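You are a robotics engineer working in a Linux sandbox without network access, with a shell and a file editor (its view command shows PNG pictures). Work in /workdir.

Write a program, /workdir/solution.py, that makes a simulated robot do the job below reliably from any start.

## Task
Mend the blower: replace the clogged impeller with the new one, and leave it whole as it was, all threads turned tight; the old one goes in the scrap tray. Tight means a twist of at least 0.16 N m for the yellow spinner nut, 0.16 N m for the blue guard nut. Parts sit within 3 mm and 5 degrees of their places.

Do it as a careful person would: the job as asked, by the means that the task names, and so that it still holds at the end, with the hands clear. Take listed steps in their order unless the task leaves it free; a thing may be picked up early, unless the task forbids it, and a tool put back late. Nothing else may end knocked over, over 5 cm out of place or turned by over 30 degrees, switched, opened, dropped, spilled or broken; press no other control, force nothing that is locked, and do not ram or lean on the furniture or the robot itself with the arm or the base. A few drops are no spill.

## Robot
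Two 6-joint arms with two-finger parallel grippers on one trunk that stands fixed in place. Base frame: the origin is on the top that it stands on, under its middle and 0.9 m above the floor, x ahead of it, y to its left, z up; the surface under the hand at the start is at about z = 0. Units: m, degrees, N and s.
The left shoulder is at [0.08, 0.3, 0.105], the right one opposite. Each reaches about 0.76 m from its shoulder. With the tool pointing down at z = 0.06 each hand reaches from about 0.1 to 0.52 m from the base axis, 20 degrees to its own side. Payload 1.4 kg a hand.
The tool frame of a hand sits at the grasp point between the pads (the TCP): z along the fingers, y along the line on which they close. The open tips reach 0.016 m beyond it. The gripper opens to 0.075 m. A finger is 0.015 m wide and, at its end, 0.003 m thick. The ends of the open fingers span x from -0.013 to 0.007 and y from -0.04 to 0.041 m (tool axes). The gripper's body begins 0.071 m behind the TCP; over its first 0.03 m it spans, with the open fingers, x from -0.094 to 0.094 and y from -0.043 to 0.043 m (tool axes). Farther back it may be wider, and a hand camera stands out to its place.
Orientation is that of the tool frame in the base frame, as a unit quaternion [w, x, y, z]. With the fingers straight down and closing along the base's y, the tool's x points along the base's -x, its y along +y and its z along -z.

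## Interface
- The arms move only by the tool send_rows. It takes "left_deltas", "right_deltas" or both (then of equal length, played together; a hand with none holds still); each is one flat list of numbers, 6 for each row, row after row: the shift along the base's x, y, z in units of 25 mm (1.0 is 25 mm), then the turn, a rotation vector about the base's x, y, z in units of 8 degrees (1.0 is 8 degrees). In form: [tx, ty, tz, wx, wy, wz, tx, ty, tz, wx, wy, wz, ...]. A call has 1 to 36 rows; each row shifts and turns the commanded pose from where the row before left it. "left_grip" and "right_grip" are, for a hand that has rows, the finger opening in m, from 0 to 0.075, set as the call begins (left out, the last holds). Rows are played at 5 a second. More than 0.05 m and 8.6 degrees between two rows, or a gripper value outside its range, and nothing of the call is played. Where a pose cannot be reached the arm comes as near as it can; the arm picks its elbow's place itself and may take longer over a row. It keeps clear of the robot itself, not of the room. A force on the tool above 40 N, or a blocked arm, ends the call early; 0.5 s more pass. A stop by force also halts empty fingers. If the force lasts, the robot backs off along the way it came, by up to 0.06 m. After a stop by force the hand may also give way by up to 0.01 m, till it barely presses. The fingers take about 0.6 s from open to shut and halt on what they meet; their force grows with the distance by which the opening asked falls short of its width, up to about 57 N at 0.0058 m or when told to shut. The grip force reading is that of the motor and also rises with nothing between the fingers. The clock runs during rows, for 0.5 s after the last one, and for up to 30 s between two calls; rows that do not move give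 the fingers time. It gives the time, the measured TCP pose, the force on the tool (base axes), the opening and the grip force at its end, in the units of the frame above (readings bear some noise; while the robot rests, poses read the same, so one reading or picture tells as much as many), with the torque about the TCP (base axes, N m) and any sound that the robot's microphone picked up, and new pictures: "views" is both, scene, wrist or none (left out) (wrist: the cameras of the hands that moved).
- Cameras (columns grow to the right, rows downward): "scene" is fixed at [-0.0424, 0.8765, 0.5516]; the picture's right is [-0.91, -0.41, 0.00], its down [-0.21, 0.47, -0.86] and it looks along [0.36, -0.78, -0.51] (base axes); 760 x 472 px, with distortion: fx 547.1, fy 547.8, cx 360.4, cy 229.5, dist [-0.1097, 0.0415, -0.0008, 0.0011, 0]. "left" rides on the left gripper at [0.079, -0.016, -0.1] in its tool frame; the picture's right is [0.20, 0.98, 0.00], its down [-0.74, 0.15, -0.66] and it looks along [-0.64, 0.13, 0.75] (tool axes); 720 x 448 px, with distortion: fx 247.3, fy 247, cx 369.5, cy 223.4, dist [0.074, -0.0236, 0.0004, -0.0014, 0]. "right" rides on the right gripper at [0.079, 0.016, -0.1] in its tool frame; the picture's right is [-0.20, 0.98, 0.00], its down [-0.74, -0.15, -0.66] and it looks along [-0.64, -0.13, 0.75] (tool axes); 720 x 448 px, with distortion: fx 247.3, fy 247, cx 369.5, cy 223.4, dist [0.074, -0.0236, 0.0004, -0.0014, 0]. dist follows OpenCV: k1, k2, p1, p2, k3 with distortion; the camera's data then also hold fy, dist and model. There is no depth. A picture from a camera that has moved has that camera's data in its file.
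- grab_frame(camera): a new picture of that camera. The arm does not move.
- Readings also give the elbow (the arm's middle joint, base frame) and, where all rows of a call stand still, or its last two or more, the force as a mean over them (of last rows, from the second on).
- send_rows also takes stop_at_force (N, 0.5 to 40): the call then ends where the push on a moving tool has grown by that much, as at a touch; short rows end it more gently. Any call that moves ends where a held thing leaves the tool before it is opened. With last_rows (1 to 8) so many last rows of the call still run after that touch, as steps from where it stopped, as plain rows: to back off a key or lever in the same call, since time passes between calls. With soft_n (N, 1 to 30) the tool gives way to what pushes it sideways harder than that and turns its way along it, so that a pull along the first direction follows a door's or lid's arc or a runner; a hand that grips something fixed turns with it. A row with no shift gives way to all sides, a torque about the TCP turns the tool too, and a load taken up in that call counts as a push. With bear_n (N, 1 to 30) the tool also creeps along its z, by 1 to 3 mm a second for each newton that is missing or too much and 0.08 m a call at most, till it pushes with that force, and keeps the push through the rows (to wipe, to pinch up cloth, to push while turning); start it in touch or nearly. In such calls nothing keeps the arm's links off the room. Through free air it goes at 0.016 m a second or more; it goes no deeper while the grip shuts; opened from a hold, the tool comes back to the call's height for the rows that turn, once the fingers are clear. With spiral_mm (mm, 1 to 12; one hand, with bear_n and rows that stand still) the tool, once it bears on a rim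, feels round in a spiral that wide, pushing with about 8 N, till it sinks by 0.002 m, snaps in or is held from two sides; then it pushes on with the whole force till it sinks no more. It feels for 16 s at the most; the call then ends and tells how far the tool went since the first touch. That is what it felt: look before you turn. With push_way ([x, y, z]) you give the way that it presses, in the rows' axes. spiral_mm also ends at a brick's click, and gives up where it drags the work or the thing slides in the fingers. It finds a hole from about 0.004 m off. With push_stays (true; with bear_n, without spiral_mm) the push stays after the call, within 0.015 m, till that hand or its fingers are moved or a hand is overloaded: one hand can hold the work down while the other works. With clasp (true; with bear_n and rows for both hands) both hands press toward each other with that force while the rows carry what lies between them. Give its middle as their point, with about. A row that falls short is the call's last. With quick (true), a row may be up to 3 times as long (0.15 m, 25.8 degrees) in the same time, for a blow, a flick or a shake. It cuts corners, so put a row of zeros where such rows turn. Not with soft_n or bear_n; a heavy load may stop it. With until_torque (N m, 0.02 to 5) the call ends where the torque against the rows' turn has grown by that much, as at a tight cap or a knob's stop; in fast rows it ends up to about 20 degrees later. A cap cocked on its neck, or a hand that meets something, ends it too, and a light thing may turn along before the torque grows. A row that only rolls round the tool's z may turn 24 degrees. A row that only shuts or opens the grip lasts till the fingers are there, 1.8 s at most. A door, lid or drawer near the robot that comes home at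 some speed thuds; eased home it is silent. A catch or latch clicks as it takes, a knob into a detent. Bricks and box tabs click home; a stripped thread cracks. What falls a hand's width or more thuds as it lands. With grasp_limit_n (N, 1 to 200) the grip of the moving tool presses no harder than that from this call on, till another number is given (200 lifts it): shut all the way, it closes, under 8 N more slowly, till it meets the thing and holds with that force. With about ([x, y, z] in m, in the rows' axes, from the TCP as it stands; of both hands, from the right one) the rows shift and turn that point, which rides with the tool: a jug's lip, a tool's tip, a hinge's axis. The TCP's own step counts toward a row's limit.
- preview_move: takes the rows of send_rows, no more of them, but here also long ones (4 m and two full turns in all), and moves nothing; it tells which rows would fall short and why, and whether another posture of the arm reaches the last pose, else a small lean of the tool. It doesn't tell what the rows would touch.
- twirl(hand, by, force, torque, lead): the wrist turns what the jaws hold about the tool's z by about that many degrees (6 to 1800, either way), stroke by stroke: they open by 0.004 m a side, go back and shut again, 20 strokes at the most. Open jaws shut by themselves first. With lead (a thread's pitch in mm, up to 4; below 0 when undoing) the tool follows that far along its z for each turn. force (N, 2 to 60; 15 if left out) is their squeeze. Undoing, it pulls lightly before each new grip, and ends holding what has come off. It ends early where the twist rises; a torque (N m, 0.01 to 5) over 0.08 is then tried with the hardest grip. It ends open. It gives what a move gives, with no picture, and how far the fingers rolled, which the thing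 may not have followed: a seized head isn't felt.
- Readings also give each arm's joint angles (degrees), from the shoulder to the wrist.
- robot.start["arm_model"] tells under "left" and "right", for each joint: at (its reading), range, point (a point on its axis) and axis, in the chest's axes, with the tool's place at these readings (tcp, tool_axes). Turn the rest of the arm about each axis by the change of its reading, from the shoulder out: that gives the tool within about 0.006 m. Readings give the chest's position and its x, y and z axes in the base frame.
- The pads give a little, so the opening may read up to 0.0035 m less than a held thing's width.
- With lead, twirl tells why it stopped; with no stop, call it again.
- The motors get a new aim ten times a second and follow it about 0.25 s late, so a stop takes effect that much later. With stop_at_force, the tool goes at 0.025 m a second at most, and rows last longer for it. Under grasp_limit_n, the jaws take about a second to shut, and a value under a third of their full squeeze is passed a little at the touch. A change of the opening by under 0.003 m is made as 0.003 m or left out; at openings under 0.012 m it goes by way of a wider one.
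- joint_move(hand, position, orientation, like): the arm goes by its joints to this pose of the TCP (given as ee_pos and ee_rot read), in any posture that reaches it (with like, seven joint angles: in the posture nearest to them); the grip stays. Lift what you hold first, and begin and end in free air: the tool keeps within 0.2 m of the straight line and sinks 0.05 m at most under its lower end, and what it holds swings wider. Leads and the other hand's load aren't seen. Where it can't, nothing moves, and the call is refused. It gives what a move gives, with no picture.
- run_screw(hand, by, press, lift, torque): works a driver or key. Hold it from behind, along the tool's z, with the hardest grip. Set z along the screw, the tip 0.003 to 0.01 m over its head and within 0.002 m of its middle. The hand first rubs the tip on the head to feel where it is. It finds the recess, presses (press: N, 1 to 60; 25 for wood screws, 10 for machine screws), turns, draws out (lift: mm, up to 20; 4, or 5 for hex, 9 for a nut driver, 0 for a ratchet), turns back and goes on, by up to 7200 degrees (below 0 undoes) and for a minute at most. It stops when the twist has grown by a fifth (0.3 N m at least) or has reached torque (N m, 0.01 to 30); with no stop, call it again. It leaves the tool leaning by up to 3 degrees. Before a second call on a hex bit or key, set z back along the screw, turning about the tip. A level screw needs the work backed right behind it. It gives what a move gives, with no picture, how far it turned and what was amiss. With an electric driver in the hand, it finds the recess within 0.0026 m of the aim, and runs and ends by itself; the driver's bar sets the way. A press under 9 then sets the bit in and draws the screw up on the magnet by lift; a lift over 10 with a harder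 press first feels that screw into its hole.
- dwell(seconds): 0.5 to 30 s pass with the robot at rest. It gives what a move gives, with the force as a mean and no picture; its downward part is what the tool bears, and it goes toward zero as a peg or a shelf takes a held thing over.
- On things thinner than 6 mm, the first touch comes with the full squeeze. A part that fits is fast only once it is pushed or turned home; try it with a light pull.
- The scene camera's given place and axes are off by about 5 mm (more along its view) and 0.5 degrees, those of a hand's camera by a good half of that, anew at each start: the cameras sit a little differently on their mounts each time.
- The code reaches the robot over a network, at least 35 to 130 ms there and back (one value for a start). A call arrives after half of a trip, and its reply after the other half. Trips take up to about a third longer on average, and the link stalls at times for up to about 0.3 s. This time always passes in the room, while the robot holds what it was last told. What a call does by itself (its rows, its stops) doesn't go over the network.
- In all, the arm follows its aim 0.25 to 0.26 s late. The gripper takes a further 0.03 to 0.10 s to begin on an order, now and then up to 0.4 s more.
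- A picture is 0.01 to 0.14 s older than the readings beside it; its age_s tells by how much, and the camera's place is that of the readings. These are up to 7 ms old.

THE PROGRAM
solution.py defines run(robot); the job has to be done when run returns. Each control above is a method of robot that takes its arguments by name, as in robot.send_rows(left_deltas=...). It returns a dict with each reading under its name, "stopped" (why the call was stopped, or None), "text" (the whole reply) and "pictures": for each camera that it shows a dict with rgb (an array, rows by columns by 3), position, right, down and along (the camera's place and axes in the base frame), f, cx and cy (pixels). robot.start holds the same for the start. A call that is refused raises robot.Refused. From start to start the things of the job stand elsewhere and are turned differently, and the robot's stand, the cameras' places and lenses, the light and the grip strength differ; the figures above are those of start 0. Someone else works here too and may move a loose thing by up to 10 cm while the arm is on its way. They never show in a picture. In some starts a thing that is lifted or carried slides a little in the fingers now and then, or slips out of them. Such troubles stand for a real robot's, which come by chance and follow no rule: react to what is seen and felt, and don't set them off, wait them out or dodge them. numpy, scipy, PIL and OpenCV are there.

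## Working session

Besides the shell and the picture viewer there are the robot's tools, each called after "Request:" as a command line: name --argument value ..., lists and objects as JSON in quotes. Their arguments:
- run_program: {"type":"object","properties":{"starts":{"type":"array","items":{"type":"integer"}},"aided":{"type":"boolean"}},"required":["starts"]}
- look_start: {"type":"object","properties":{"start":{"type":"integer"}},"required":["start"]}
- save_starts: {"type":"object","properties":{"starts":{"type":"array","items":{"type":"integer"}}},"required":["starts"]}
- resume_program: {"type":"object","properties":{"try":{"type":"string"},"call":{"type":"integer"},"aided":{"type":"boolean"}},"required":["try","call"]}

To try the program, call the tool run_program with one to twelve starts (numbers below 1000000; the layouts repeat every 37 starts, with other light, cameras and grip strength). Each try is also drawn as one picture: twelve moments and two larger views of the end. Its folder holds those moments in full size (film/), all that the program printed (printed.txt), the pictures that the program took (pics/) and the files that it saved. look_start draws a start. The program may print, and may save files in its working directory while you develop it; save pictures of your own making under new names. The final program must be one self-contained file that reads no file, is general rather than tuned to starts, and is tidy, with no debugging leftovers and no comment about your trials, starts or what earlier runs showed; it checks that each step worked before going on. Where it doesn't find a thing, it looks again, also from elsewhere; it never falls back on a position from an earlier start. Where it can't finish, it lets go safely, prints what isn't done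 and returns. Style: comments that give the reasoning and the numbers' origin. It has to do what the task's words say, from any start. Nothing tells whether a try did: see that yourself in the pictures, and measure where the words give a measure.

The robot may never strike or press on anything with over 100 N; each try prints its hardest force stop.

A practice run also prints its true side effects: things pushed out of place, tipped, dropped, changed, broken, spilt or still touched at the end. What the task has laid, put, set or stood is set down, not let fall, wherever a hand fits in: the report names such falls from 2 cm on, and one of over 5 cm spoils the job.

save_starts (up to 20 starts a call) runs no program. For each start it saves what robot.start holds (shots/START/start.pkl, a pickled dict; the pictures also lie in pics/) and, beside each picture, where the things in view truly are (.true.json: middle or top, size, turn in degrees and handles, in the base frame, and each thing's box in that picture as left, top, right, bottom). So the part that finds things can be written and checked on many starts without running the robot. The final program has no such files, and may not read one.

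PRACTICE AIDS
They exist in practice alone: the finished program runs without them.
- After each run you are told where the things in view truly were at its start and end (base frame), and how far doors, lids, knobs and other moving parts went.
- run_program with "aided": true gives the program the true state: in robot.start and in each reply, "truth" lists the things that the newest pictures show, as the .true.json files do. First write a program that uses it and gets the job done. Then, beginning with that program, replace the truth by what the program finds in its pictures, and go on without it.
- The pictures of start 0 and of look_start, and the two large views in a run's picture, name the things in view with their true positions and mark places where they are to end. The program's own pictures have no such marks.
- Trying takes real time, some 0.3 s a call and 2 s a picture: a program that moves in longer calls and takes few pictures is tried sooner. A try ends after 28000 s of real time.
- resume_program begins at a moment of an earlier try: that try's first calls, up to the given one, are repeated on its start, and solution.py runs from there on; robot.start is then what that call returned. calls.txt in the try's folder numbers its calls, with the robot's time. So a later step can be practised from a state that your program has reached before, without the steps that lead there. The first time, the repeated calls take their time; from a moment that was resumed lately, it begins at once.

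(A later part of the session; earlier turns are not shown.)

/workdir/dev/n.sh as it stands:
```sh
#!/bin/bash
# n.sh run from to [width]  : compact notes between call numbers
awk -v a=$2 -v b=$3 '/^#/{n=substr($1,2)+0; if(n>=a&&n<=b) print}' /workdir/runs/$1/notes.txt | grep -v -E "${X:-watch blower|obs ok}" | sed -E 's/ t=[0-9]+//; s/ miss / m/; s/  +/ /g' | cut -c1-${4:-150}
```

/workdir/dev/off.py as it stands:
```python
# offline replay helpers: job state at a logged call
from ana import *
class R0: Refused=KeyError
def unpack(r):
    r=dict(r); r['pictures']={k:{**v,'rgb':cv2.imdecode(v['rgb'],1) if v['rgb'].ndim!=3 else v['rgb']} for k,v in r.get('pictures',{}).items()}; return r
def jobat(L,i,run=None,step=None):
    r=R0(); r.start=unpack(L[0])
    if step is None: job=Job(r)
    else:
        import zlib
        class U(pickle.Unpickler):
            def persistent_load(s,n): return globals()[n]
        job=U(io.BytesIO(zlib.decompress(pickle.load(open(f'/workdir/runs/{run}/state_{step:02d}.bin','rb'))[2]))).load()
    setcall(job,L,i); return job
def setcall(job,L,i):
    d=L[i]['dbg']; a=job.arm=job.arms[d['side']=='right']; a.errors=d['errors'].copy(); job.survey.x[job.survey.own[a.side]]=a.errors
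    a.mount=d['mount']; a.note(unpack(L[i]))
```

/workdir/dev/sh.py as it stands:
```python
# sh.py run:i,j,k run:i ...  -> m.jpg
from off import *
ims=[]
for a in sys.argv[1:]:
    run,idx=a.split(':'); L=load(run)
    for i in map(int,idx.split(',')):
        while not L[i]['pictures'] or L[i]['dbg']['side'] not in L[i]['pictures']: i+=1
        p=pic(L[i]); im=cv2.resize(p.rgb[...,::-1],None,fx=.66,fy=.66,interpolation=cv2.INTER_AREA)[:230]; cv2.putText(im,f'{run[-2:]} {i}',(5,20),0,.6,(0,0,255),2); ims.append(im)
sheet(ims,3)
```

Request:
run_program --starts '[185,187,194,196,198,202,209,212,191,215]' --aided true

```text
start 185: the program ran to its end; ended at 1426 s after 721 calls; force stops 0; side effects: none; picture: runs/035_start185/film.png
truly, at the start (base frame, m): spare hood blower middle [0.292, 0.127, 0.064], turned -51.0 degrees; new impeller middle [0.218, 0.414, 0.026], turned 67.0 degrees; grey inlet guard middle [0.284, 0.121, 0.128], turned -51.0 degrees; blue guard nut middle [0.221, 0.197, 0.129], turned -51.0 degrees; blue guard nut middle [0.346, 0.045, 0.129], turned -51.0 degrees; clogged impeller middle [0.284, 0.121, 0.075], turned -51.0 degrees; scrap tray top [0.437, 0.417, 0.004], turned -86.0 degrees; new grease filter middle [0.39, -0.293, 0.004], its own corners [[0.212, -0.033, 0.005], [0.212, -0.555, 0.005], [0.569, -0.555, 0.005], [0.569, -0.032, 0.005]], 100% lying open; new carbon filter middle [0.378, -0.305, 0.002], its own corners [[0.199, -0.045, 0.002], [0.2, -0.567, 0.002], [0.557, -0.567, 0.002], [0.558, -0.044, 0.002]], 100% lying open; scrap tray middle [0.437, 0.417, 0.015], turned -86.0 degrees; saucepan middle [0.635, 0.28, 0.067], turned -90.0 degrees; scrubbing brush middle [0.665, -0.26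, 0.042], turned -95.0 degrees; sponge middle [0.655, -0.393, 0.016]; washing-up liquid middle [0.68, -0.14, 0.113], turned -80.0 degrees; measuring jug middle [0.65, 0.56, 0.073], turned 110.0 degrees; dial middle [0.7, -0.05, 0.048], turned to 0.0 degrees (shut 0.0, open 355.0)
truly, at the end (base frame, m): spare hood blower middle [0.29, 0.127, 0.064], turned -51.0 degrees; new impeller middle [0.281, 0.12, 0.075], turned -8.0 degrees; grey inlet guard middle [0.281, 0.12, 0.128], turned -51.0 degrees; yellow spinner nut middle [0.282, 0.121, 0.093], turned -71.0 degrees; blue guard nut middle [0.22, 0.197, 0.129], turned -104.0 degrees; blue guard nut middle [0.343, 0.044, 0.129], turned -67.0 degrees; clogged impeller middle [0.43, 0.417, 0.03], turned 25.0 degrees; scrap tray top [0.437, 0.417, 0.004], turned -86.0 degrees; scrap tray middle [0.437, 0.417, 0.015], turned -86.0 degrees; new carbon filter middle [0.378, -0.305, 0.002], its own corners [[0.199, -0.045, 0.002], [0.2, -0.567, 0.002], [0.557, -0.567, 0.002], [0.558, -0.044, 0.002]], 100% lying open; new grease filter middle [0.39, -0.293, 0.004], its own corners [[0.212, -0.033, 0.005], [0.212, -0.555, 0.005], [0.569, -0.555, 0.005], [0.569, -0.032, 0.005]], 100% lying open
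truly, parts that move: dial turns from 0 (shut) to 355 (open) degrees: 0 at the start, 0 to 0 on the way, 0 at the end
Setback: practice drop yellow nut #191
Setback: practice drop yellow nut #405
Setback: practice drop blue nut #549
ended at step 12 1425.9

start 187: the program ran to its end; ended at 735 s after 336 calls; force stops 0; side effects: none; picture: runs/035_start187/film.png
truly, at the start (base frame, m): spare hood blower middle [0.31, -0.125, 0.064], turned -111.0 degrees; new impeller middle [0.152, 0.094, 0.026], turned -113.0 degrees; grey inlet guard middle [0.3, -0.121, 0.128], turned -111.0 degrees; yellow spinner nut middle [0.3, -0.121, 0.093], turned -111.0 degrees; blue guard nut middle [0.336, -0.03, 0.129], turned -111.0 degrees; blue guard nut middle [0.264, -0.212, 0.129], turned -111.0 degrees; clogged impeller middle [0.3, -0.121, 0.075], turned -111.0 degrees; scrap tray top [0.354, 0.166, 0.004], turned -74.0 degrees; scrap tray middle [0.354, 0.166, 0.015], turned -74.0 degrees; measuring jug middle [0.6, 0.26, 0.073], turned 110.0 degrees; dial middle [0.65, -0.35, 0.048], turned to 0.0 degrees (shut 0.0, open 355.0); washing-up liquid middle [0.63, -0.44, 0.113], turned -80.0 degrees; kitchen timer middle [0.65, -0.35, 0.017], turned -90.0 degrees; new grease filter middle [0.34, -0.593, 0.004], its own corners [[0.162, -0.333, 0.005], [0.162, -0.855, 0.005], [0.519, -0.855, 0.005], [0.519, -0.332, 0.005]], 100% lying open; saucepan middle [0.585, -0.02, 0.067], turned -90.0 degrees; new carbon filter middle [0.328, -0.605, 0.002], its own corners [[0.149, -0.345, 0.002], [0.15, -0.867, 0.002], [0.507, -0.867, 0.002], [0.508, -0.344, 0.002]], 100% lying open
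truly, at the end (base frame, m): spare hood blower middle [0.31, -0.125, 0.064], turned -111.0 degrees; new impeller middle [0.152, 0.094, 0.026], turned -113.0 degrees; grey inlet guard middle [0.008, -0.543, 0.012], turned 107.0 degrees; yellow spinner nut middle [-0.093, -0.446, 0.012], turned -51.0 degrees; blue guard nut middle [0.153, -0.026, 0.008], turned -21.0 degrees; blue guard nut middle [0.225, 0.021, 0.008], turned -178.0 degrees; clogged impeller middle [-0.011, -0.705, 0.026], turned 131.0 degrees; scrap tray top [0.354, 0.166, 0.004], turned -74.0 degrees; teaspoon middle [0.0, -0.18, 0.007], turned -86.0 degrees; top drawer unit drawer middle [0.107, -0.777, -0.122], slid to 0.0 (shut 0.0, open 0.475)
truly, parts that move: dial turns from 0 (shut) to 355 (open) degrees: 0 at the start, 0 to 0 on the way, 0 at the end; top drawer unit drawer slides from 0 (shut) to 475 (open) mm: 0 at the start, 0 to 0 on the way, 0 at the end
Setback: practice drop guard #139
Setback: practice drop yellow nut #211
Setback: a place is out of reach #322
Setback: a place is out of reach #329
Setback: a place is out of reach #336
step 5 ine 2086, in back_off
    if COUNT[JOB[1]] > 3: raise SystemError('enough')
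                          ^^^^^^^^^^^^^^^^^^^^^^^^^^^
SystemError: enough

start 194: the program ran to its end; ended at 205 s after 82 calls; force stops 0; side effects: blower guard is still touched; picture: runs/035_start194/film.png
truly, at the start (base frame, m): spare hood blower middle [0.389, 0.156, 0.064], turned -111.0 degrees; new impeller middle [0.202, 0.432, 0.026], turned 168.0 degrees; grey inlet guard middle [0.38, 0.159, 0.128], turned -111.0 degrees; yellow spinner nut middle [0.38, 0.159, 0.093], turned -111.0 degrees; blue guard nut middle [0.415, 0.251, 0.129], turned -111.0 degrees; blue guard nut middle [0.344, 0.068, 0.129], turned -111.0 degrees; clogged impeller middle [0.38, 0.159, 0.075], turned -111.0 degrees; scrap tray top [0.417, 0.443, 0.004], turned -91.0 degrees; new grease filter middle [0.39, -0.293, 0.004], its own corners [[0.212, -0.033, 0.005], [0.212, -0.555, 0.005], [0.569, -0.555, 0.005], [0.569, -0.032, 0.005]], 100% lying open; new carbon filter middle [0.378, -0.305, 0.002], its own corners [[0.199, -0.045, 0.002], [0.2, -0.567, 0.002], [0.557, -0.567, 0.002], [0.558, -0.044, 0.002]], 100% lying open; scrap tray middle [0.417, 0.443, 0.015], turned -91.0 degrees; scrubbing brush middle [0.665, -0.26, 0.042], turned -95.0 degrees; sponge middle [0.655, -0.393, 0.016]; washing-up liquid middle [0.68, -0.14, 0.113], turned -80.0 degrees; saucepan middle [0.635, 0.28, 0.067], turned -90.0 degrees; teaspoon middle [0.05, 0.12, 0.007], turned -86.0 degrees
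truly, at the end (base frame, m): spare hood blower middle [0.389, 0.156, 0.064], turned -112.0 degrees; new impeller middle [0.202, 0.432, 0.026], turned 168.0 degrees; grey inlet guard middle [0.38, 0.16, 0.128], turned -112.0 degrees; yellow spinner nut middle [0.38, 0.16, 0.093], turned -112.0 degrees; blue guard nut middle [0.344, 0.069, 0.129], turned -112.0 degrees; clogged impeller middle [0.38, 0.16, 0.075], turned -112.0 degrees; scrap tray top [0.417, 0.443, 0.004], turned -91.0 degrees; scrap tray middle [0.417, 0.443, 0.015], turned -91.0 degrees; saucepan middle [0.635, 0.28, 0.067], turned -90.0 degrees; measuring jug middle [0.65, 0.56, 0.073], turned 110.0 degrees; teaspoon middle [0.05, 0.12, 0.007], turned -86.0 degrees; new carbon filter middle [0.378, -0.305, 0.002], its own corners [[0.199, -0.045, 0.002], [0.2, -0.567, 0.002], [0.557, -0.567, 0.002], [0.558, -0.044, 0.002]], 100% lying open; dial middle [0.7, -0.05, 0.048], turned to 0.0 degrees (shut 0.0, open 355.0); kitchen timer middle [0.7, -0.05, 0.017], turned -90.0 degrees; new grease filter middle [0.39, -0.293, 0.004], its own corners [[0.212, -0.033, 0.005], [0.212, -0.555, 0.005], [0.569, -0.555, 0.005], [0.569, -0.032, 0.005]], 100% lying open
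truly, parts that move: dial turns from 0 (shut) to 355 (open) degrees: 0 at the start, 0 to 0 on the way, 0 at the end
Setback: practice drop blue nut #57
Setback: there is no way to grip the blue nut #68
Setback: the way was blocked #75
Setback: the way was blocked #82
step 2 ine 2086, in back_off
    if COUNT[JOB[1]] > 3: raise SystemError('enough')
                          ^^^^^^^^^^^^^^^^^^^^^^^^^^^
SystemError: enough

start 196: the program ran to its end; ended at 1345 s after 664 calls; force stops 0; side effects: none; picture: runs/035_start196/film.png
truly, at the start (base frame, m): spare hood blower middle [0.335, -0.101, 0.064], turned -48.0 degrees; new impeller middle [0.151, 0.14, 0.026], turned -127.0 degrees; grey inlet guard middle [0.328, -0.108, 0.128], turned -48.0 degrees; blue guard nut middle [0.262, -0.035, 0.129], turned -48.0 degrees; blue guard nut middle [0.393, -0.181, 0.129], turned -48.0 degrees; clogged impeller middle [0.328, -0.108, 0.075], turned -48.0 degrees; scrap tray top [0.364, 0.201, 0.004], turned -96.0 degrees; scrap tray middle [0.364, 0.201, 0.015], turned -96.0 degrees; measuring jug middle [0.6, 0.31, 0.073], turned 110.0 degrees; washing-up liquid middle [0.63, -0.39, 0.113], turned -80.0 degrees; dial middle [0.65, -0.3, 0.048], turned to 0.0 degrees (shut 0.0, open 355.0); kitchen timer middle [0.65, -0.3, 0.017], turned -90.0 degrees; new grease filter middle [0.34, -0.543, 0.004], its own corners [[0.162, -0.283, 0.005], [0.162, -0.805, 0.005], [0.519, -0.805, 0.005], [0.519, -0.282, 0.005]], 100% lying open; saucepan middle [0.585, 0.03, 0.067], turned -90.0 degrees; new carbon filter middle [0.328, -0.555, 0.002], its own corners [[0.149, -0.295, 0.002], [0.15, -0.817, 0.002], [0.507, -0.817, 0.002], [0.508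, -0.294, 0.002]], 100% lying open; scrubbing brush middle [0.615, -0.51, 0.042], turned -95.0 degrees
truly, at the end (base frame, m): spare hood blower middle [0.333, -0.1, 0.064], turned -47.0 degrees; new impeller middle [0.325, -0.107, 0.075], turned -168.0 degrees; grey inlet guard middle [0.324, -0.108, 0.128], turned -47.0 degrees; yellow spinner nut middle [0.325, -0.107, 0.093], turned 89.0 degrees; blue guard nut middle [0.258, -0.036, 0.129], turned -72.0 degrees; blue guard nut middle [0.392, -0.179, 0.129], turned -160.0 degrees; clogged impeller middle [0.375, 0.194, 0.03], turned -20.0 degrees; scrap tray top [0.364, 0.201, 0.004], turned -96.0 degrees; new carbon filter middle [0.328, -0.555, 0.002], its own corners [[0.149, -0.295, 0.002], [0.15, -0.817, 0.002], [0.507, -0.817, 0.002], [0.508, -0.294, 0.002]], 100% lying open; new grease filter middle [0.34, -0.543, 0.004], its own corners [[0.162, -0.283, 0.005], [0.162, -0.805, 0.005], [0.519, -0.805, 0.005], [0.519, -0.282, 0.005]], 100% lying open
truly, parts that move: dial turns from 0 (shut) to 355 (open) degrees: 0 at the start, 0 to 0 on the way, 0 at the end
Setback: practice drop blue nut #123
Setback: practice drop guard #162
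Setback: practice drop new impeller #284
Setback: practice drop yellow nut #365
ended at step 12 1345.2

start 198: the program ran to its end; ended at 397 s after 173 calls; force stops 0; side effects: none; picture: runs/035_start198/film.png
truly, at the start (base frame, m): spare hood blower middle [0.216, 0.116, 0.064], turned -107.0 degrees; new impeller middle [0.239, 0.38, 0.026], turned -171.0 degrees; grey inlet guard middle [0.206, 0.119, 0.128], turned -107.0 degrees; yellow spinner nut middle [0.206, 0.119, 0.093], turned -107.0 degrees; blue guard nut middle [0.236, 0.213, 0.129], turned -107.0 degrees; blue guard nut middle [0.177, 0.026, 0.129], turned -107.0 degrees; clogged impeller middle [0.206, 0.119, 0.075], turned -107.0 degrees; scrap tray top [0.414, 0.467, 0.004], turned -82.0 degrees; new grease filter middle [0.39, -0.293, 0.004], its own corners [[0.212, -0.033, 0.005], [0.212, -0.555, 0.005], [0.569, -0.555, 0.005], [0.569, -0.032, 0.005]], 100% lying open; new carbon filter middle [0.378, -0.305, 0.002], its own corners [[0.199, -0.045, 0.002], [0.2, -0.567, 0.002], [0.557, -0.567, 0.002], [0.558, -0.044, 0.002]], 100% lying open; scrap tray middle [0.414, 0.467, 0.015], turned -82.0 degrees; saucepan middle [0.635, 0.28, 0.067], turned -90.0 degrees; scrubbing brush middle [0.665, -0.26, 0.042], turned -95.0 degrees; sponge middle [0.655, -0.393, 0.016]; washing-up liquid middle [0.68, -0.14, 0.113], turned -80.0 degrees; measuring jug middle [0.65, 0.56, 0.073], turned 110.0 degrees
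truly, at the end (base frame, m): spare hood blower middle [0.218, 0.117, 0.064], turned -108.0 degrees; new impeller middle [0.239, 0.38, 0.026], turned -171.0 degrees; grey inlet guard middle [0.401, 0.248, 0.012], turned -23.0 degrees; yellow spinner nut middle [0.208, 0.121, 0.093], turned -108.0 degrees; blue guard nut middle [0.303, 0.291, 0.008], turned -11.0 degrees; blue guard nut middle [0.376, 0.172, 0.008], turned -127.0 degrees; clogged impeller middle [0.208, 0.121, 0.075], turned -108.0 degrees; scrap tray middle [0.414, 0.467, 0.015], turned -82.0 degrees; saucepan middle [0.635, 0.28, 0.067], turned -90.0 degrees; teaspoon middle [0.05, 0.12, 0.007], turned -86.0 degrees; measuring jug middle [0.65, 0.56, 0.073], turned 110.0 degrees; new carbon filter middle [0.378, -0.305, 0.002], its own corners [[0.199, -0.045, 0.002], [0.2, -0.567, 0.002], [0.557, -0.567, 0.002], [0.558, -0.044, 0.002]], 100% lying open; dial middle [0.7, -0.05, 0.048], turned to 0.0 degrees (shut 0.0, open 355.0); kitchen timer middle [0.7, -0.05, 0.017], turned -90.0 degrees; new grease filter middle [0.39, -0.293, 0.004], its own corners [[0.212, -0.033, 0.005], [0.212, -0.555, 0.005], [0.569, -0.555, 0.005], [0.569, -0.032, 0.005]], 100% lying open
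truly, parts that move: dial turns from 0 (shut) to 355 (open) degrees: 0 at the start, 0 to 0 on the way, 0 at the end
Setback: practice drop guard #125
Setback: the fingers missed the guard #140
Setback: the fingers missed the guard #157
Setback: the fingers missed the guard #173
step 4 ine 2086, in back_off
    if COUNT[JOB[1]] > 3: raise SystemError('enough')
                          ^^^^^^^^^^^^^^^^^^^^^^^^^^^
SystemError: enough

start 202: the program ran to its end; ended at 1053 s after 386 calls; force stops 0; side effects: none; picture: runs/035_start202/film.png
truly, at the start (base frame, m): spare hood blower middle [0.261, -0.095, 0.064], turned -119.0 degrees; new impeller middle [0.131, 0.147, 0.026], turned -43.0 degrees; grey inlet guard middle [0.252, -0.09, 0.128], turned -119.0 degrees; yellow spinner nut middle [0.252, -0.09, 0.093], turned -119.0 degrees; blue guard nut middle [0.3, -0.004, 0.129], turned -119.0 degrees; blue guard nut middle [0.204, -0.175, 0.129], turned -119.0 degrees; clogged impeller middle [0.252, -0.09, 0.075], turned -119.0 degrees; scrap tray top [0.342, 0.191, 0.004], turned -90.0 degrees; scrap tray middle [0.342, 0.191, 0.015], turned -90.0 degrees; measuring jug middle [0.6, 0.31, 0.073], turned 110.0 degrees; washing-up liquid middle [0.63, -0.39, 0.113], turned -80.0 degrees; dial middle [0.65, -0.3, 0.048], turned to 0.0 degrees (shut 0.0, open 355.0); kitchen timer middle [0.65, -0.3, 0.017], turned -90.0 degrees; new grease filter middle [0.34, -0.543, 0.004], its own corners [[0.162, -0.283, 0.005], [0.162, -0.805, 0.005], [0.519, -0.805, 0.005], [0.519, -0.282, 0.005]], 100% lying open; saucepan middle [0.585, 0.03, 0.067], turned -90.0 degrees; new carbon filter middle [0.328, -0.555, 0.002], its own corners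 [[0.149, -0.295, 0.002], [0.15, -0.817, 0.002], [0.507, -0.817, 0.002], [0.508, -0.294, 0.002]], 100% lying open
truly, at the end (base frame, m): spare hood blower middle [0.262, -0.094, 0.064], turned -119.0 degrees; new impeller middle [0.253, -0.089, 0.075], turned -116.0 degrees; grey inlet guard middle [0.042, -0.606, 0.012], turned 98.0 degrees; yellow spinner nut middle [0.64, -0.031, 0.008], turned 54.0 degrees; blue guard nut middle [0.379, -0.235, 0.008], turned -158.0 degrees; blue guard nut middle [0.416, -0.173, 0.008], turned 173.0 degrees; clogged impeller middle [0.343, 0.189, 0.03], turned -26.0 degrees; scrap tray top [0.342, 0.191, 0.004], turned -90.0 degrees; new carbon filter middle [0.328, -0.555, 0.002], its own corners [[0.149, -0.295, 0.002], [0.15, -0.817, 0.002], [0.507, -0.817, 0.002], [0.508, -0.294, 0.002]], 100% lying open; new grease filter middle [0.34, -0.543, 0.004], its own corners [[0.162, -0.283, 0.005], [0.162, -0.805, 0.005], [0.519, -0.805, 0.005], [0.519, -0.282, 0.005]], 100% lying open
truly, parts that move: dial turns from 0 (shut) to 355 (open) degrees: 0 at the start, 0 to 0 on the way, 0 at the end; top drawer unit drawer slides from 0 (shut) to 475 (open) mm: 0 at the start, 0 to 0 on the way, 0 at the end
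Setback: practice drop clogged impeller #213
Setback: practice drop yellow nut #300
Setback: the yellow nut is nowhere to be seen #328
Setback: the yellow nut is nowhere to be seen #357
Setback: the yellow nut is nowhere to be seen #386
step 8 ine 2086, in back_off
    if COUNT[JOB[1]] > 3: raise SystemError('enough')
                          ^^^^^^^^^^^^^^^^^^^^^^^^^^^
SystemError: enough

start 209: the program ran to its end; ended at 1208 s after 377 calls; force stops 0; side effects: none; picture: runs/035_start209/film.png
truly, at the start (base frame, m): spare hood blower middle [0.193, -0.082, 0.064], turned -89.0 degrees; new impeller middle [0.177, 0.181, 0.026], turned -169.0 degrees; grey inlet guard middle [0.182, -0.082, 0.128], turned -89.0 degrees; blue guard nut middle [0.181, 0.016, 0.129], turned -89.0 degrees; blue guard nut middle [0.184, -0.18, 0.129], turned -89.0 degrees; clogged impeller middle [0.182, -0.082, 0.075], turned -89.0 degrees; scrap tray top [0.369, 0.222, 0.004], turned -98.0 degrees; scrap tray middle [0.369, 0.222, 0.015], turned -98.0 degrees; measuring jug middle [0.6, 0.31, 0.073], turned 110.0 degrees; washing-up liquid middle [0.63, -0.39, 0.113], turned -80.0 degrees; dial middle [0.65, -0.3, 0.048], turned to 0.0 degrees (shut 0.0, open 355.0); kitchen timer middle [0.65, -0.3, 0.017], turned -90.0 degrees; new grease filter middle [0.34, -0.543, 0.004], its own corners [[0.162, -0.283, 0.005], [0.162, -0.805, 0.005], [0.519, -0.805, 0.005], [0.519, -0.282, 0.005]], 100% lying open; saucepan middle [0.585, 0.03, 0.067], turned -90.0 degrees; new carbon filter middle [0.328, -0.555, 0.002], its own corners [[0.149, -0.295, 0.002], [0.15, -0.817, 0.002], [0.507, -0.817, 0.002], [0.508, -0.294, 0.002]], 100% lying open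; scrubbing brush middle [0.615, -0.51, 0.042], turned -95.0 degrees
truly, at the end (base frame, m): spare hood blower middle [0.193, -0.082, 0.064], turned -89.0 degrees; new impeller middle [0.177, 0.181, 0.026], turned -169.0 degrees; grey inlet guard middle [0.439, -0.068, 0.012], turned -114.0 degrees; yellow spinner nut middle [0.095, -0.644, 0.008], turned 0.0 degrees; blue guard nut middle [0.086, -0.527, 0.008], turned 62.0 degrees; blue guard nut middle [0.291, -0.246, 0.008], turned -54.0 degrees; clogged impeller middle [0.163, -0.076, 0.104], turned -62.0 degrees; scrap tray top [0.369, 0.222, 0.004], turned -98.0 degrees; new carbon filter middle [0.328, -0.555, 0.002], its own corners [[0.149, -0.295, 0.002], [0.15, -0.817, 0.002], [0.507, -0.817, 0.002], [0.508, -0.294, 0.002]], 100% lying open; new grease filter middle [0.34, -0.543, 0.004], its own corners [[0.162, -0.283, 0.005], [0.162, -0.805, 0.005], [0.519, -0.805, 0.005], [0.519, -0.282, 0.005]], 100% lying open
truly, parts that move: dial turns from 0 (shut) to 355 (open) degrees: 0 at the start, 0 to 0 on the way, 0 at the end; top drawer unit drawer slides from 0 (shut) to 475 (open) mm: 0 at the start, 0 to 0 on the way, 0 at the end
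Setback: practice drop guard #139
Setback: practice drop yellow nut #207
Setback: practice drop clogged impeller #257
Setback: the clogged impeller is nowhere to be seen #300
Setback: the clogged impeller cannot be put upright #335
Setback: the clogged impeller is nowhere to be seen #377
step 6 ine 2086, in back_off
    if COUNT[JOB[1]] > 3: raise SystemError('enough')
                          ^^^^^^^^^^^^^^^^^^^^^^^^^^^
SystemError: enough

start 212: the program ran to its end; ended at 1172 s after 577 calls; force stops 0; side effects: none; picture: runs/035_start212/film.png
truly, at the start (base frame, m): spare hood blower middle [0.394, 0.119, 0.064], turned -116.0 degrees; new impeller middle [0.204, 0.46, 0.026], turned 45.0 degrees; grey inlet guard middle [0.384, 0.124, 0.128], turned -116.0 degrees; yellow spinner nut middle [0.384, 0.124, 0.093], turned -116.0 degrees; blue guard nut middle [0.427, 0.212, 0.129], turned -116.0 degrees; blue guard nut middle [0.341, 0.036, 0.129], turned -116.0 degrees; clogged impeller middle [0.384, 0.124, 0.075], turned -116.0 degrees; scrap tray top [0.387, 0.482, 0.004], turned -100.0 degrees; new grease filter middle [0.39, -0.293, 0.004], its own corners [[0.212, -0.033, 0.005], [0.212, -0.555, 0.005], [0.569, -0.555, 0.005], [0.569, -0.032, 0.005]], 100% lying open; new carbon filter middle [0.378, -0.305, 0.002], its own corners [[0.199, -0.045, 0.002], [0.2, -0.567, 0.002], [0.557, -0.567, 0.002], [0.558, -0.044, 0.002]], 100% lying open; scrap tray middle [0.387, 0.482, 0.015], turned -100.0 degrees; saucepan middle [0.635, 0.28, 0.067], turned -90.0 degrees; scrubbing brush middle [0.665, -0.26, 0.042], turned -95.0 degrees; sponge middle [0.655, -0.393, 0.016]; washing-up liquid middle [0.68, -0.14, 0.113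], turned -80.0 degrees; measuring jug middle [0.65, 0.56, 0.073], turned 110.0 degrees
truly, at the end (base frame, m): spare hood blower middle [0.393, 0.119, 0.064], turned -117.0 degrees; new impeller middle [0.384, 0.123, 0.075], turned -22.0 degrees; grey inlet guard middle [0.383, 0.123, 0.128], turned -117.0 degrees; yellow spinner nut middle [0.384, 0.123, 0.093], turned -27.0 degrees; blue guard nut middle [0.429, 0.211, 0.129], turned 171.0 degrees; blue guard nut middle [0.339, 0.036, 0.129], turned -149.0 degrees; clogged impeller middle [0.386, 0.483, 0.03], turned -58.0 degrees; scrap tray top [0.387, 0.482, 0.004], turned -100.0 degrees; scrap tray middle [0.387, 0.482, 0.015], turned -100.0 degrees; top drawer unit drawer middle [0.157, -0.477, -0.122], slid to 0.0 (shut 0.0, open 0.475); new carbon filter middle [0.378, -0.305, 0.002], its own corners [[0.199, -0.045, 0.002], [0.2, -0.567, 0.002], [0.557, -0.567, 0.002], [0.558, -0.044, 0.002]], 100% lying open; new grease filter middle [0.39, -0.293, 0.004], its own corners [[0.212, -0.033, 0.005], [0.212, -0.555, 0.005], [0.569, -0.555, 0.005], [0.569, -0.032, 0.005]], 100% lying open
truly, parts that move: top drawer unit drawer slides from 0 (shut) to 475 (open) mm: 0 at the start, 0 to 0 on the way, 0 at the end; dial turns from 0 (shut) to 355 (open) degrees: 0 at the start, 0 to 0 on the way, 0 at the end; left pan cupboard door turns from 0 (shut) to 94 (open) degrees: 0 at the start, 0 to 0 on the way, 0 at the end
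Setback: practice drop yellow nut #182
Setback: practice drop blue nut #397
ended at step 12 1172.0

start 191: the program ran to its end; ended at 1211 s after 591 calls; force stops 0; side effects: none; picture: runs/035_start191/film.png
truly, at the start (base frame, m): spare hood blower middle [0.295, -0.117, 0.064], turned -83.0 degrees; new impeller middle [0.152, 0.16, 0.026], turned -113.0 degrees; grey inlet guard middle [0.285, -0.118, 0.128], turned -83.0 degrees; yellow spinner nut middle [0.285, -0.118, 0.093], turned -83.0 degrees; blue guard nut middle [0.273, -0.021, 0.129], turned -83.0 degrees; blue guard nut middle [0.297, -0.215, 0.129], turned -83.0 degrees; clogged impeller middle [0.285, -0.118, 0.075], turned -83.0 degrees; scrap tray top [0.354, 0.126, 0.004], turned -98.0 degrees; measuring jug middle [0.6, 0.31, 0.073], turned 110.0 degrees; scrap tray middle [0.354, 0.126, 0.015], turned -98.0 degrees; washing-up liquid middle [0.63, -0.39, 0.113], turned -80.0 degrees; dial middle [0.65, -0.3, 0.048], turned to 0.0 degrees (shut 0.0, open 355.0); kitchen timer middle [0.65, -0.3, 0.017], turned -90.0 degrees; new grease filter middle [0.34, -0.543, 0.004], its own corners [[0.162, -0.283, 0.005], [0.162, -0.805, 0.005], [0.519, -0.805, 0.005], [0.519, -0.282, 0.005]], 100% lying open; saucepan middle [0.585, 0.03, 0.067], turned -90.0 degrees; new carbon filter middle [0.328, -0.555, 0.002], its own corners [[0.149, -0.295, 0.002], [0.15, -0.817, 0.002], [0.507, -0.817, 0.002], [0.508, -0.294, 0.002]], 100% lying open
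truly, at the end (base frame, m): spare hood blower middle [0.298, -0.117, 0.064], turned -83.0 degrees; new impeller middle [0.288, -0.118, 0.075], turned -153.0 degrees; grey inlet guard middle [0.289, -0.118, 0.128], turned 97.0 degrees; yellow spinner nut middle [0.288, -0.118, 0.093], turned -34.0 degrees; blue guard nut middle [0.276, -0.021, 0.129], turned -113.0 degrees; blue guard nut middle [0.3, -0.216, 0.129], turned 87.0 degrees; clogged impeller middle [0.357, 0.129, 0.03], turned -63.0 degrees; scrap tray top [0.354, 0.126, 0.004], turned -98.0 degrees; new carbon filter middle [0.328, -0.555, 0.002], its own corners [[0.149, -0.295, 0.002], [0.15, -0.817, 0.002], [0.507, -0.817, 0.002], [0.508, -0.294, 0.002]], 100% lying open; new grease filter middle [0.34, -0.543, 0.004], its own corners [[0.162, -0.283, 0.005], [0.162, -0.805, 0.005], [0.519, -0.805, 0.005], [0.519, -0.282, 0.005]], 100% lying open
truly, parts that move: dial turns from 0 (shut) to 355 (open) degrees: 0 at the start, 0 to 0 on the way, 0 at the end
Setback: practice drop guard #350
Setback: the guard left the fingers #366
ended at step 12 1210.5

start 215: the program ran to its end; ended at 1341 s after 666 calls; force stops 0; side effects: none; picture: runs/035_start215/film.png
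truly, at the start (base frame, m): spare hood blower middle [0.272, -0.089, 0.064], turned -86.0 degrees; new impeller middle [0.212, 0.128, 0.026], turned -51.0 degrees; grey inlet guard middle [0.262, -0.09, 0.128], turned -86.0 degrees; yellow spinner nut middle [0.262, -0.09, 0.093], turned -86.0 degrees; blue guard nut middle [0.255, 0.008, 0.129], turned -86.0 degrees; blue guard nut middle [0.269, -0.187, 0.129], turned -86.0 degrees; clogged impeller middle [0.262, -0.09, 0.075], turned -86.0 degrees; scrap tray top [0.41, 0.133, 0.004], turned -85.0 degrees; scrap tray middle [0.41, 0.133, 0.015], turned -85.0 degrees; measuring jug middle [0.65, 0.31, 0.073], turned 110.0 degrees; new grease filter middle [0.39, -0.543, 0.004], its own corners [[0.212, -0.283, 0.005], [0.212, -0.805, 0.005], [0.569, -0.805, 0.005], [0.569, -0.282, 0.005]], 100% lying open; new carbon filter middle [0.378, -0.555, 0.002], its own corners [[0.199, -0.295, 0.002], [0.2, -0.817, 0.002], [0.557, -0.817, 0.002], [0.558, -0.294, 0.002]], 100% lying open; washing-up liquid middle [0.68, -0.39, 0.113], turned -80.0 degrees; dial middle [0.7, -0.3, 0.048], turned to 0.0 degrees (shut 0.0, open 355.0); kitchen timer middle [0.7, -0.3, 0.017], turned -90.0 degrees; saucepan middle [0.635, 0.03, 0.067], turned -90.0 degrees
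truly, at the end (base frame, m): spare hood blower middle [0.273, -0.09, 0.064], turned -86.0 degrees; new impeller middle [0.263, -0.09, 0.075], turned -75.0 degrees; grey inlet guard middle [0.263, -0.09, 0.128], turned 94.0 degrees; yellow spinner nut middle [0.263, -0.091, 0.093], turned 16.0 degrees; blue guard nut middle [0.256, 0.007, 0.129], turned -85.0 degrees; blue guard nut middle [0.27, -0.188, 0.129], turned -116.0 degrees; clogged impeller middle [0.417, 0.132, 0.03], turned -41.0 degrees; scrap tray top [0.41, 0.133, 0.004], turned -85.0 degrees; new carbon filter middle [0.378, -0.555, 0.002], its own corners [[0.199, -0.295, 0.002], [0.2, -0.817, 0.002], [0.557, -0.817, 0.002], [0.558, -0.294, 0.002]], 100% lying open; new grease filter middle [0.39, -0.543, 0.004], its own corners [[0.212, -0.283, 0.005], [0.212, -0.805, 0.005], [0.569, -0.805, 0.005], [0.569, -0.282, 0.005]], 100% lying open; teaspoon middle [0.05, -0.13, 0.007], turned -86.0 degrees
truly, parts that move: dial turns from 0 (shut) to 355 (open) degrees: 0 at the start, 0 to 0 on the way, 0 at the end
Setback: practice drop blue nut #62
Setback: the yellow nut left the fingers #207
Setback: practice drop clogged impeller #256
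Setback: practice drop guard #403
Setback: practice drop blue nut #483
ended at step 12 1341.3
```

```bash
cd /workdir/dev; X='watch blower|obs ok|settle' ./n.sh 035_start194 55 82 200 | sed -E 's/ m\[[^]]*\]//' | head -60; python3 sh.py 035_start194:57,60,62,64,66,68
```

```text
#55 travel<free_spot l [401.7 260.5 203.3] y-1 l15 F [2.9 0.0 2.3] Mz -0.05 w23.1 
#56 travel<free_spot l [392.0 269.8 205.1] y4 l15 F [2.1 -0.4 1.4] Mz -0.02 w34.1 heard: thud
#57 travel<free_spot l [391.6 270.3 205.0] y4 l15 F [0.1 -0.5 -0.6] Mz -0.03 w0.0 P 
#57 DROP blue nut from [391.6 270.3 205.0] [([0.392, 0.245, 0.015], 90), ([0.344, 0.069, 0.129], 0)]
#57 !!!!! SETBACK practice drop blue nut | send<swing<travel<free_spot<park
#58 back_off<back_off l [391.5 270.8 205.4] y4 l15 F [-0.3 -0.2 -0.8] Mz 0.02 w42.3 
#59 back_off<back_off l [391.6 270.9 205.5] y4 l15 F [-1.6 -0.4 -0.4] Mz 0.00 w42.3 
#60 travel<search l [390.9 271.3 199.2] y-5 l15 F [2.6 -1.7 1.0] Mz -0.02 w42.3 P 
#60 astray blue nut [384.9 244.2 13.0 90.0 22.0] 0.57 est-truth [0.3 2.2 -2.0] yaw 22/-71 tilt 90
#60 watch blue nut True est-truth [0.3 2.2 -2.0] yaw 22/-71 tilt 90
#61 travel<inspect l [383.1 244.8 199.0] y-10 l15 F [0.6 0.0 0.3] Mz 0.03 w42.3 
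#62 travel<inspect l [384.7 244.1 133.1] y-10 l0 F [-1.8 0.1 -0.5] Mz -0.02 w42.3 P 
#62 astray blue nut [398.8 244.0 13.0 90.0 108.0] 0.38 est-truth [4.4 6.6 -2.0] yaw 108/-71 tilt 90
#63 travel<inspect l [383.5 244.0 200.8] y-10 l15 F [2.2 -1.2 1.0] Mz 0.05 w42.3 
#64 travel<inspect l [384.1 244.2 200.0] y70 l12 F [2.1 -0.3 1.3] Mz -0.02 w42.3 
#65 travel<inspect l [383.6 243.8 134.8] y70 l0 F [-0.9 -0.5 0.0] Mz 0.00 w42.3 P 
#65 astray blue nut None 0.00 
#66 travel<inspect l [379.8 244.6 201.4] y70 l13 F [0.6 0.4 -1.6] Mz -0.01 w42.3 
#67 travel<inspect l [384.5 244.5 200.4] y-89 l13 F [-1.1 0.5 -1.7] Mz 0.03 w42.3 
#68 travel<inspect l [383.1 243.6 134.0] y-90 l0 F [2.0 -0.1 0.4] Mz 0.03 w42.3 P 
#68 astray blue nut [402.5 249.4 13.0 90.0 -166.0] 0.38 est-truth [2.7 2.4 -2.0] yaw -166/-71 tilt 90
#68 !!!!! SETBACK there is no way to grip the blue nut | any_grip<pick_up<retrieve<attempt
#69 back_off<back_off l [383.1 243.4 134.1] y-90 l0 F [0.5 0.3 0.1] Mz 0.01 w42.3 
#70 back_off<back_off l [381.9 242.3 200.5] y-89 l12 F [-2.1 1.3 -1.9] Mz -0.02 w42.3 
#71 travel<inspect l [402.2 249.2 200.3] y-9 l15 F [-2.3 0.0 -3.2] Mz 0.03 w42.3 
#72 travel<inspect l [400.1 248.6 133.4] y-8 l2 F [-2.0 -0.1 -1.1] Mz -0.02 w42.3 P 
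#72 astray blue nut [399.1 242.0 13.0 90.0 104.0] 0.35 est-truth [5.2 4.7 -2.0] yaw 104/-71 tilt 90
#73 travel<inspect l [398.5 248.3 199.1] y-9 l15 F [2.6 0.0 0.3] Mz -0.08 w42.3 
#74 travel<inspect l [402.0 248.8 200.0] y71 l12 F [-0.9 -0.9 -0.5] Mz -0.04 w42.3 
#75 travel<inspect l [400.5 247.9 127.9] y71 l3 F [-1.9 0.3 2.1] Mz -0.01 w42.3 P stopped in row 4 (left hand): the force on the tool changed by as much as was asked; 
#75 !!!!! SETBACK the way was blocked | travel<inspect<retrieve<attempt
#76 back_off<back_off l [399.8 248.3 128.4] y71 l2 F [-2.6 0.6 2.4] Mz 0.00 w42.3 
#77 back_off<back_off l [401.5 249.3 197.3] y71 l12 F [0.2 0.3 0.2] Mz -0.02 w42.3 
#78 travel<inspect l [403.6 250.8 197.2] y-8 l16 F [-1.8 0.8 -0.7] Mz 0.03 w42.3 
#79 travel<inspect l [403.4 251.2 131.2] y-8 l3 F [0.7 -0.8 1.1] Mz 0.02 w42.3 P 
#79 astray blue nut [399.2 242.4 13.0 90.0 104.0] 0.35 est-truth [5.3 5.2 -2.0] yaw 104/-71 tilt 90
#80 travel<inspect l [403.6 253.0 196.4] y-7 l16 F [0.5 0.6 -1.8] Mz 0.00 w42.3 
#81 travel<inspect l [404.1 250.9 197.1] y72 l12 F [1.9 -0.6 1.4] Mz 0.02 w42.3 
#82 travel<inspect l [404.1 249.2 127.8] y72 l4 F [-1.9 0.6 0.1] Mz 0.01 w42.3 P stopped in row 3 (left hand): the force on the tool changed by as much as was asked; the 
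#82 !!!!! SETBACK the way was blocked | travel<inspect<retrieve<attempt
#82 Traceback (most recent call last):
```

View /workdir/dev/m.jpg

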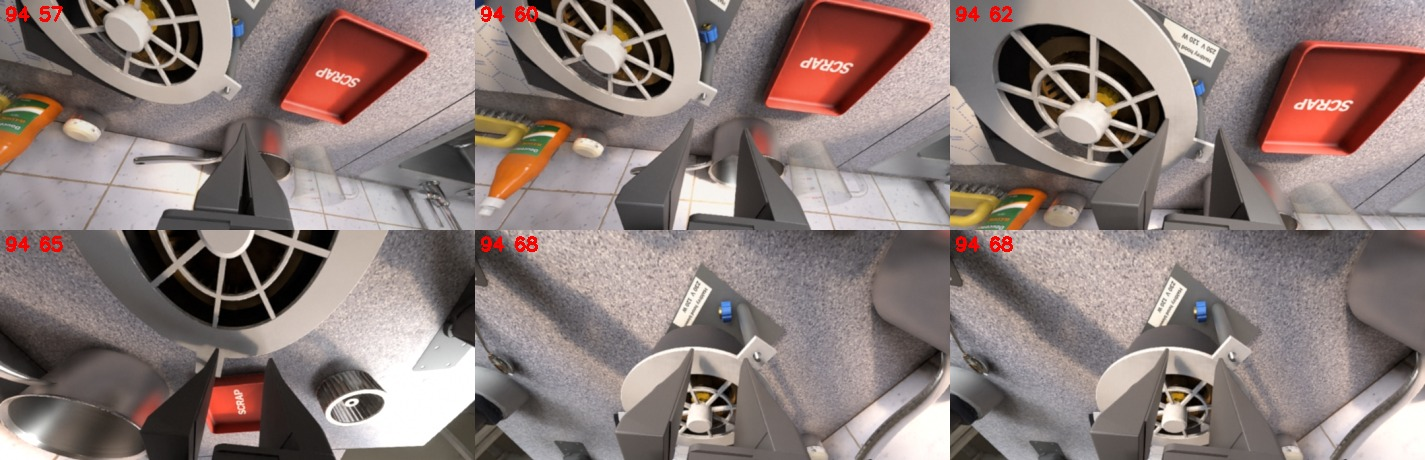

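```bash
cd /workdir/dev; X='watch blower|obs ok|settle' ./n.sh 035_start198 125 157 200 | sed -E 's/ m\[[^]]*\]//; s/Mz [-0-9.]+//' | head -48; python3 sh.py 035_start198:128,130,133,135,137
```

```text
#125 travel<free_spot l [284.5 177.3 202.1] y-28 l15 F [0.0 -0.2 0.3]  w0.0 P 
#125 DROP guard from [284.5 177.3 202.1] [([0.401, 0.248, 0.012], 180)]
#125 !!!!! SETBACK practice drop guard | send<swing<travel<free_spot<park
#126 back_off<back_off l [284.6 177.3 202.0] y-28 l15 F [0.0 -0.2 0.1]  w41.8 
#127 back_off<back_off l [284.6 177.3 202.0] y-28 l15 F [0.2 -0.4 0.4]  w41.8 
#128 travel<search l [284.0 177.2 201.2] y-29 l13 F [-0.8 0.4 -1.7]  w41.8 P 
#128 astray guard [403.1 249.3 16.9 0.5 -82.7] 232.97 est-truth [2.1 1.2 16.9] yaw -22/-23 tilt 180
#128 watch guard True est-truth [2.1 1.2 16.9] yaw -22/-23 tilt 180
#129 travel<inspect l [403.0 248.2 202.1] y-8 l15 F [-2.1 0.2 -2.7]  w41.8 
#130 travel<inspect l [404.1 248.5 96.8] y-8 l0 F [-1.8 0.1 -1.1]  w41.8 P 
#130 astray guard [401.6 248.6 13.8 1.2 -82.6] 245.54 est-truth [0.6 0.3 13.8] yaw 158/-23 tilt 180
#131 travel<pick_up l [401.5 246.5 90.2] y-9 l1 F [2.1 0.2 0.7]  w41.8 P 
#131 astray guard [401.6 247.5 14.1 1.2 -87.6] 239.02 est-truth [0.7 -0.8 14.1] yaw 158/-23 tilt 180
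#131 watch guard True est-truth [0.7 -0.8 14.1] yaw 158/-23 tilt 180
#131 astray follow True [401.6 247.5 14.1 1.2 -87.6] est-truth [0.7 -0.8 14.1] yaw 158/-23 tilt 180
#132 pick_up<retrieve l [401.2 246.7 91.1] y-8 l1 F [3.0 -0.3 0.2]  w41.8 
#133 creep<pick_up l [400.6 246.7 53.5] y-8 l1 F [0.9 -0.4 0.3]  w41.8 
#134 spot_astray<watch l [400.8 246.6 53.4] y-8 l1 F [0.5 -0.4 0.2]  w41.8 P 
#134 astray guard [402.0 247.8 14.2 1.2 -85.2] 206.29 est-truth [1.0 -0.4 14.2] yaw 158/-23 tilt 180
#134 watch guard True est-truth [1.0 -0.4 14.2] yaw 158/-23 tilt 180
#134 astray follow True [402.0 247.8 14.2 1.2 -85.2] est-truth [1.0 -0.4 14.2] yaw 158/-23 tilt 180
#135 pick_up<retrieve l [400.5 246.7 53.5] y-8 l1 F [0.3 -0.1 -0.3]  w41.8 
#137 creep<pick_up l [400.5 246.1 39.8] y-8 l1 F [-0.4 0.1 0.4]  w41.8 
#138 pick_up<retrieve l [401.3 246.3 33.0] y-8 l1 F [3.3 0.0 0.1]  w41.8 
#139 pick_up<retrieve l [401.5 247.2 32.6] y-8 l1 F [1.4 -0.2 0.3]  w0.0 
#140 holding<pick_up l [401.5 247.4 32.6] y-8 l1 F [-0.5 0.1 -0.3]  w42.0 
#140 !!!!! SETBACK the fingers missed the guard | holding<pick_up<retrieve<attempt
#141 back_off<back_off l [401.5 247.4 32.6] y-8 l1 F [-0.3 -0.4 -0.1]  w42.0 
#142 back_off<back_off l [401.3 246.9 199.2] y-8 l14 F [-2.8 0.6 -2.9]  w42.0 
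#143 travel<search l [399.8 247.3 198.6] y-9 l15 F [2.6 -1.0 0.8]  w42.0 P 
#143 astray guard [402.8 251.0 14.5 0.8 -82.4] 196.35 est-truth [1.8 2.9 14.5] yaw -22/-23 tilt 180
#143 watch guard True est-truth [1.8 2.9 14.5] yaw -22/-23 tilt 180
#144 travel<inspect l [402.1 251.1 92.6] y-8 l0 F [0.8 0.3 0.3]  w42.0 P 
#144 astray guard [402.0 248.7 14.0 1.2 -84.7] 241.56 est-truth [1.0 0.4 14.0] yaw 158/-23 tilt 180
#145 travel<pick_up l [403.1 250.1 199.8] y-8 l15 F [2.9 -0.6 2.2]  w42.0 
#146 travel<pick_up l [401.9 246.4 200.7] y21 l15 F [-4.0 0.6 -2.7]  w42.0 
#147 travel<pick_up l [401.2 248.7 91.3] y21 l1 F [0.4 0.7 0.7]  w42.0 P 
#147 astray guard [402.0 248.5 13.7 1.4 -73.1] 225.99 est-truth [1.1 0.2 13.7] yaw -22/-23 tilt 180
#147 watch guard True est-truth [1.1 0.2 13.7] yaw -22/-23 tilt 180
#147 astray follow True [402.0 248.5 13.7 1.4 -73.1] est-truth [1.1 0.2 13.7] yaw -22/-23 tilt 180
#148 pick_up<retrieve l [401.0 248.8 91.6] y21 l1 F [0.9 0.5 -0.2]  w42.0 
#150 creep<pick_up l [400.8 248.3 53.3] y21 l1 F [0.3 0.2 0.4]  w42.0 
#151 spot_astray<watch l [400.8 248.1 53.1] y21 l1 F [0.4 0.1 0.8]  w42.0 P 
#151 astray guard [402.0 247.4 13.8 1.4 -73.6] 186.16 est-truth [1.1 -0.8 13.8] yaw -22/-23 tilt 180
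#151 watch guard True est-truth [1.1 -0.8 13.8] yaw -22/-23 tilt 180
#151 astray follow True [402.0 247.4 13.8 1.4 -73.6] est-truth [1.1 -0.8 13.8] yaw -22/-23 tilt 180
#152 pick_up<retrieve l [400.5 246.9 52.4] y21 l1 F [1.1 0.2 0.5]  w42.0 
#154 creep<pick_up l [401.6 247.2 38.1] y22 l1 F [-0.4 0.0 0.4]  w42.0 
```

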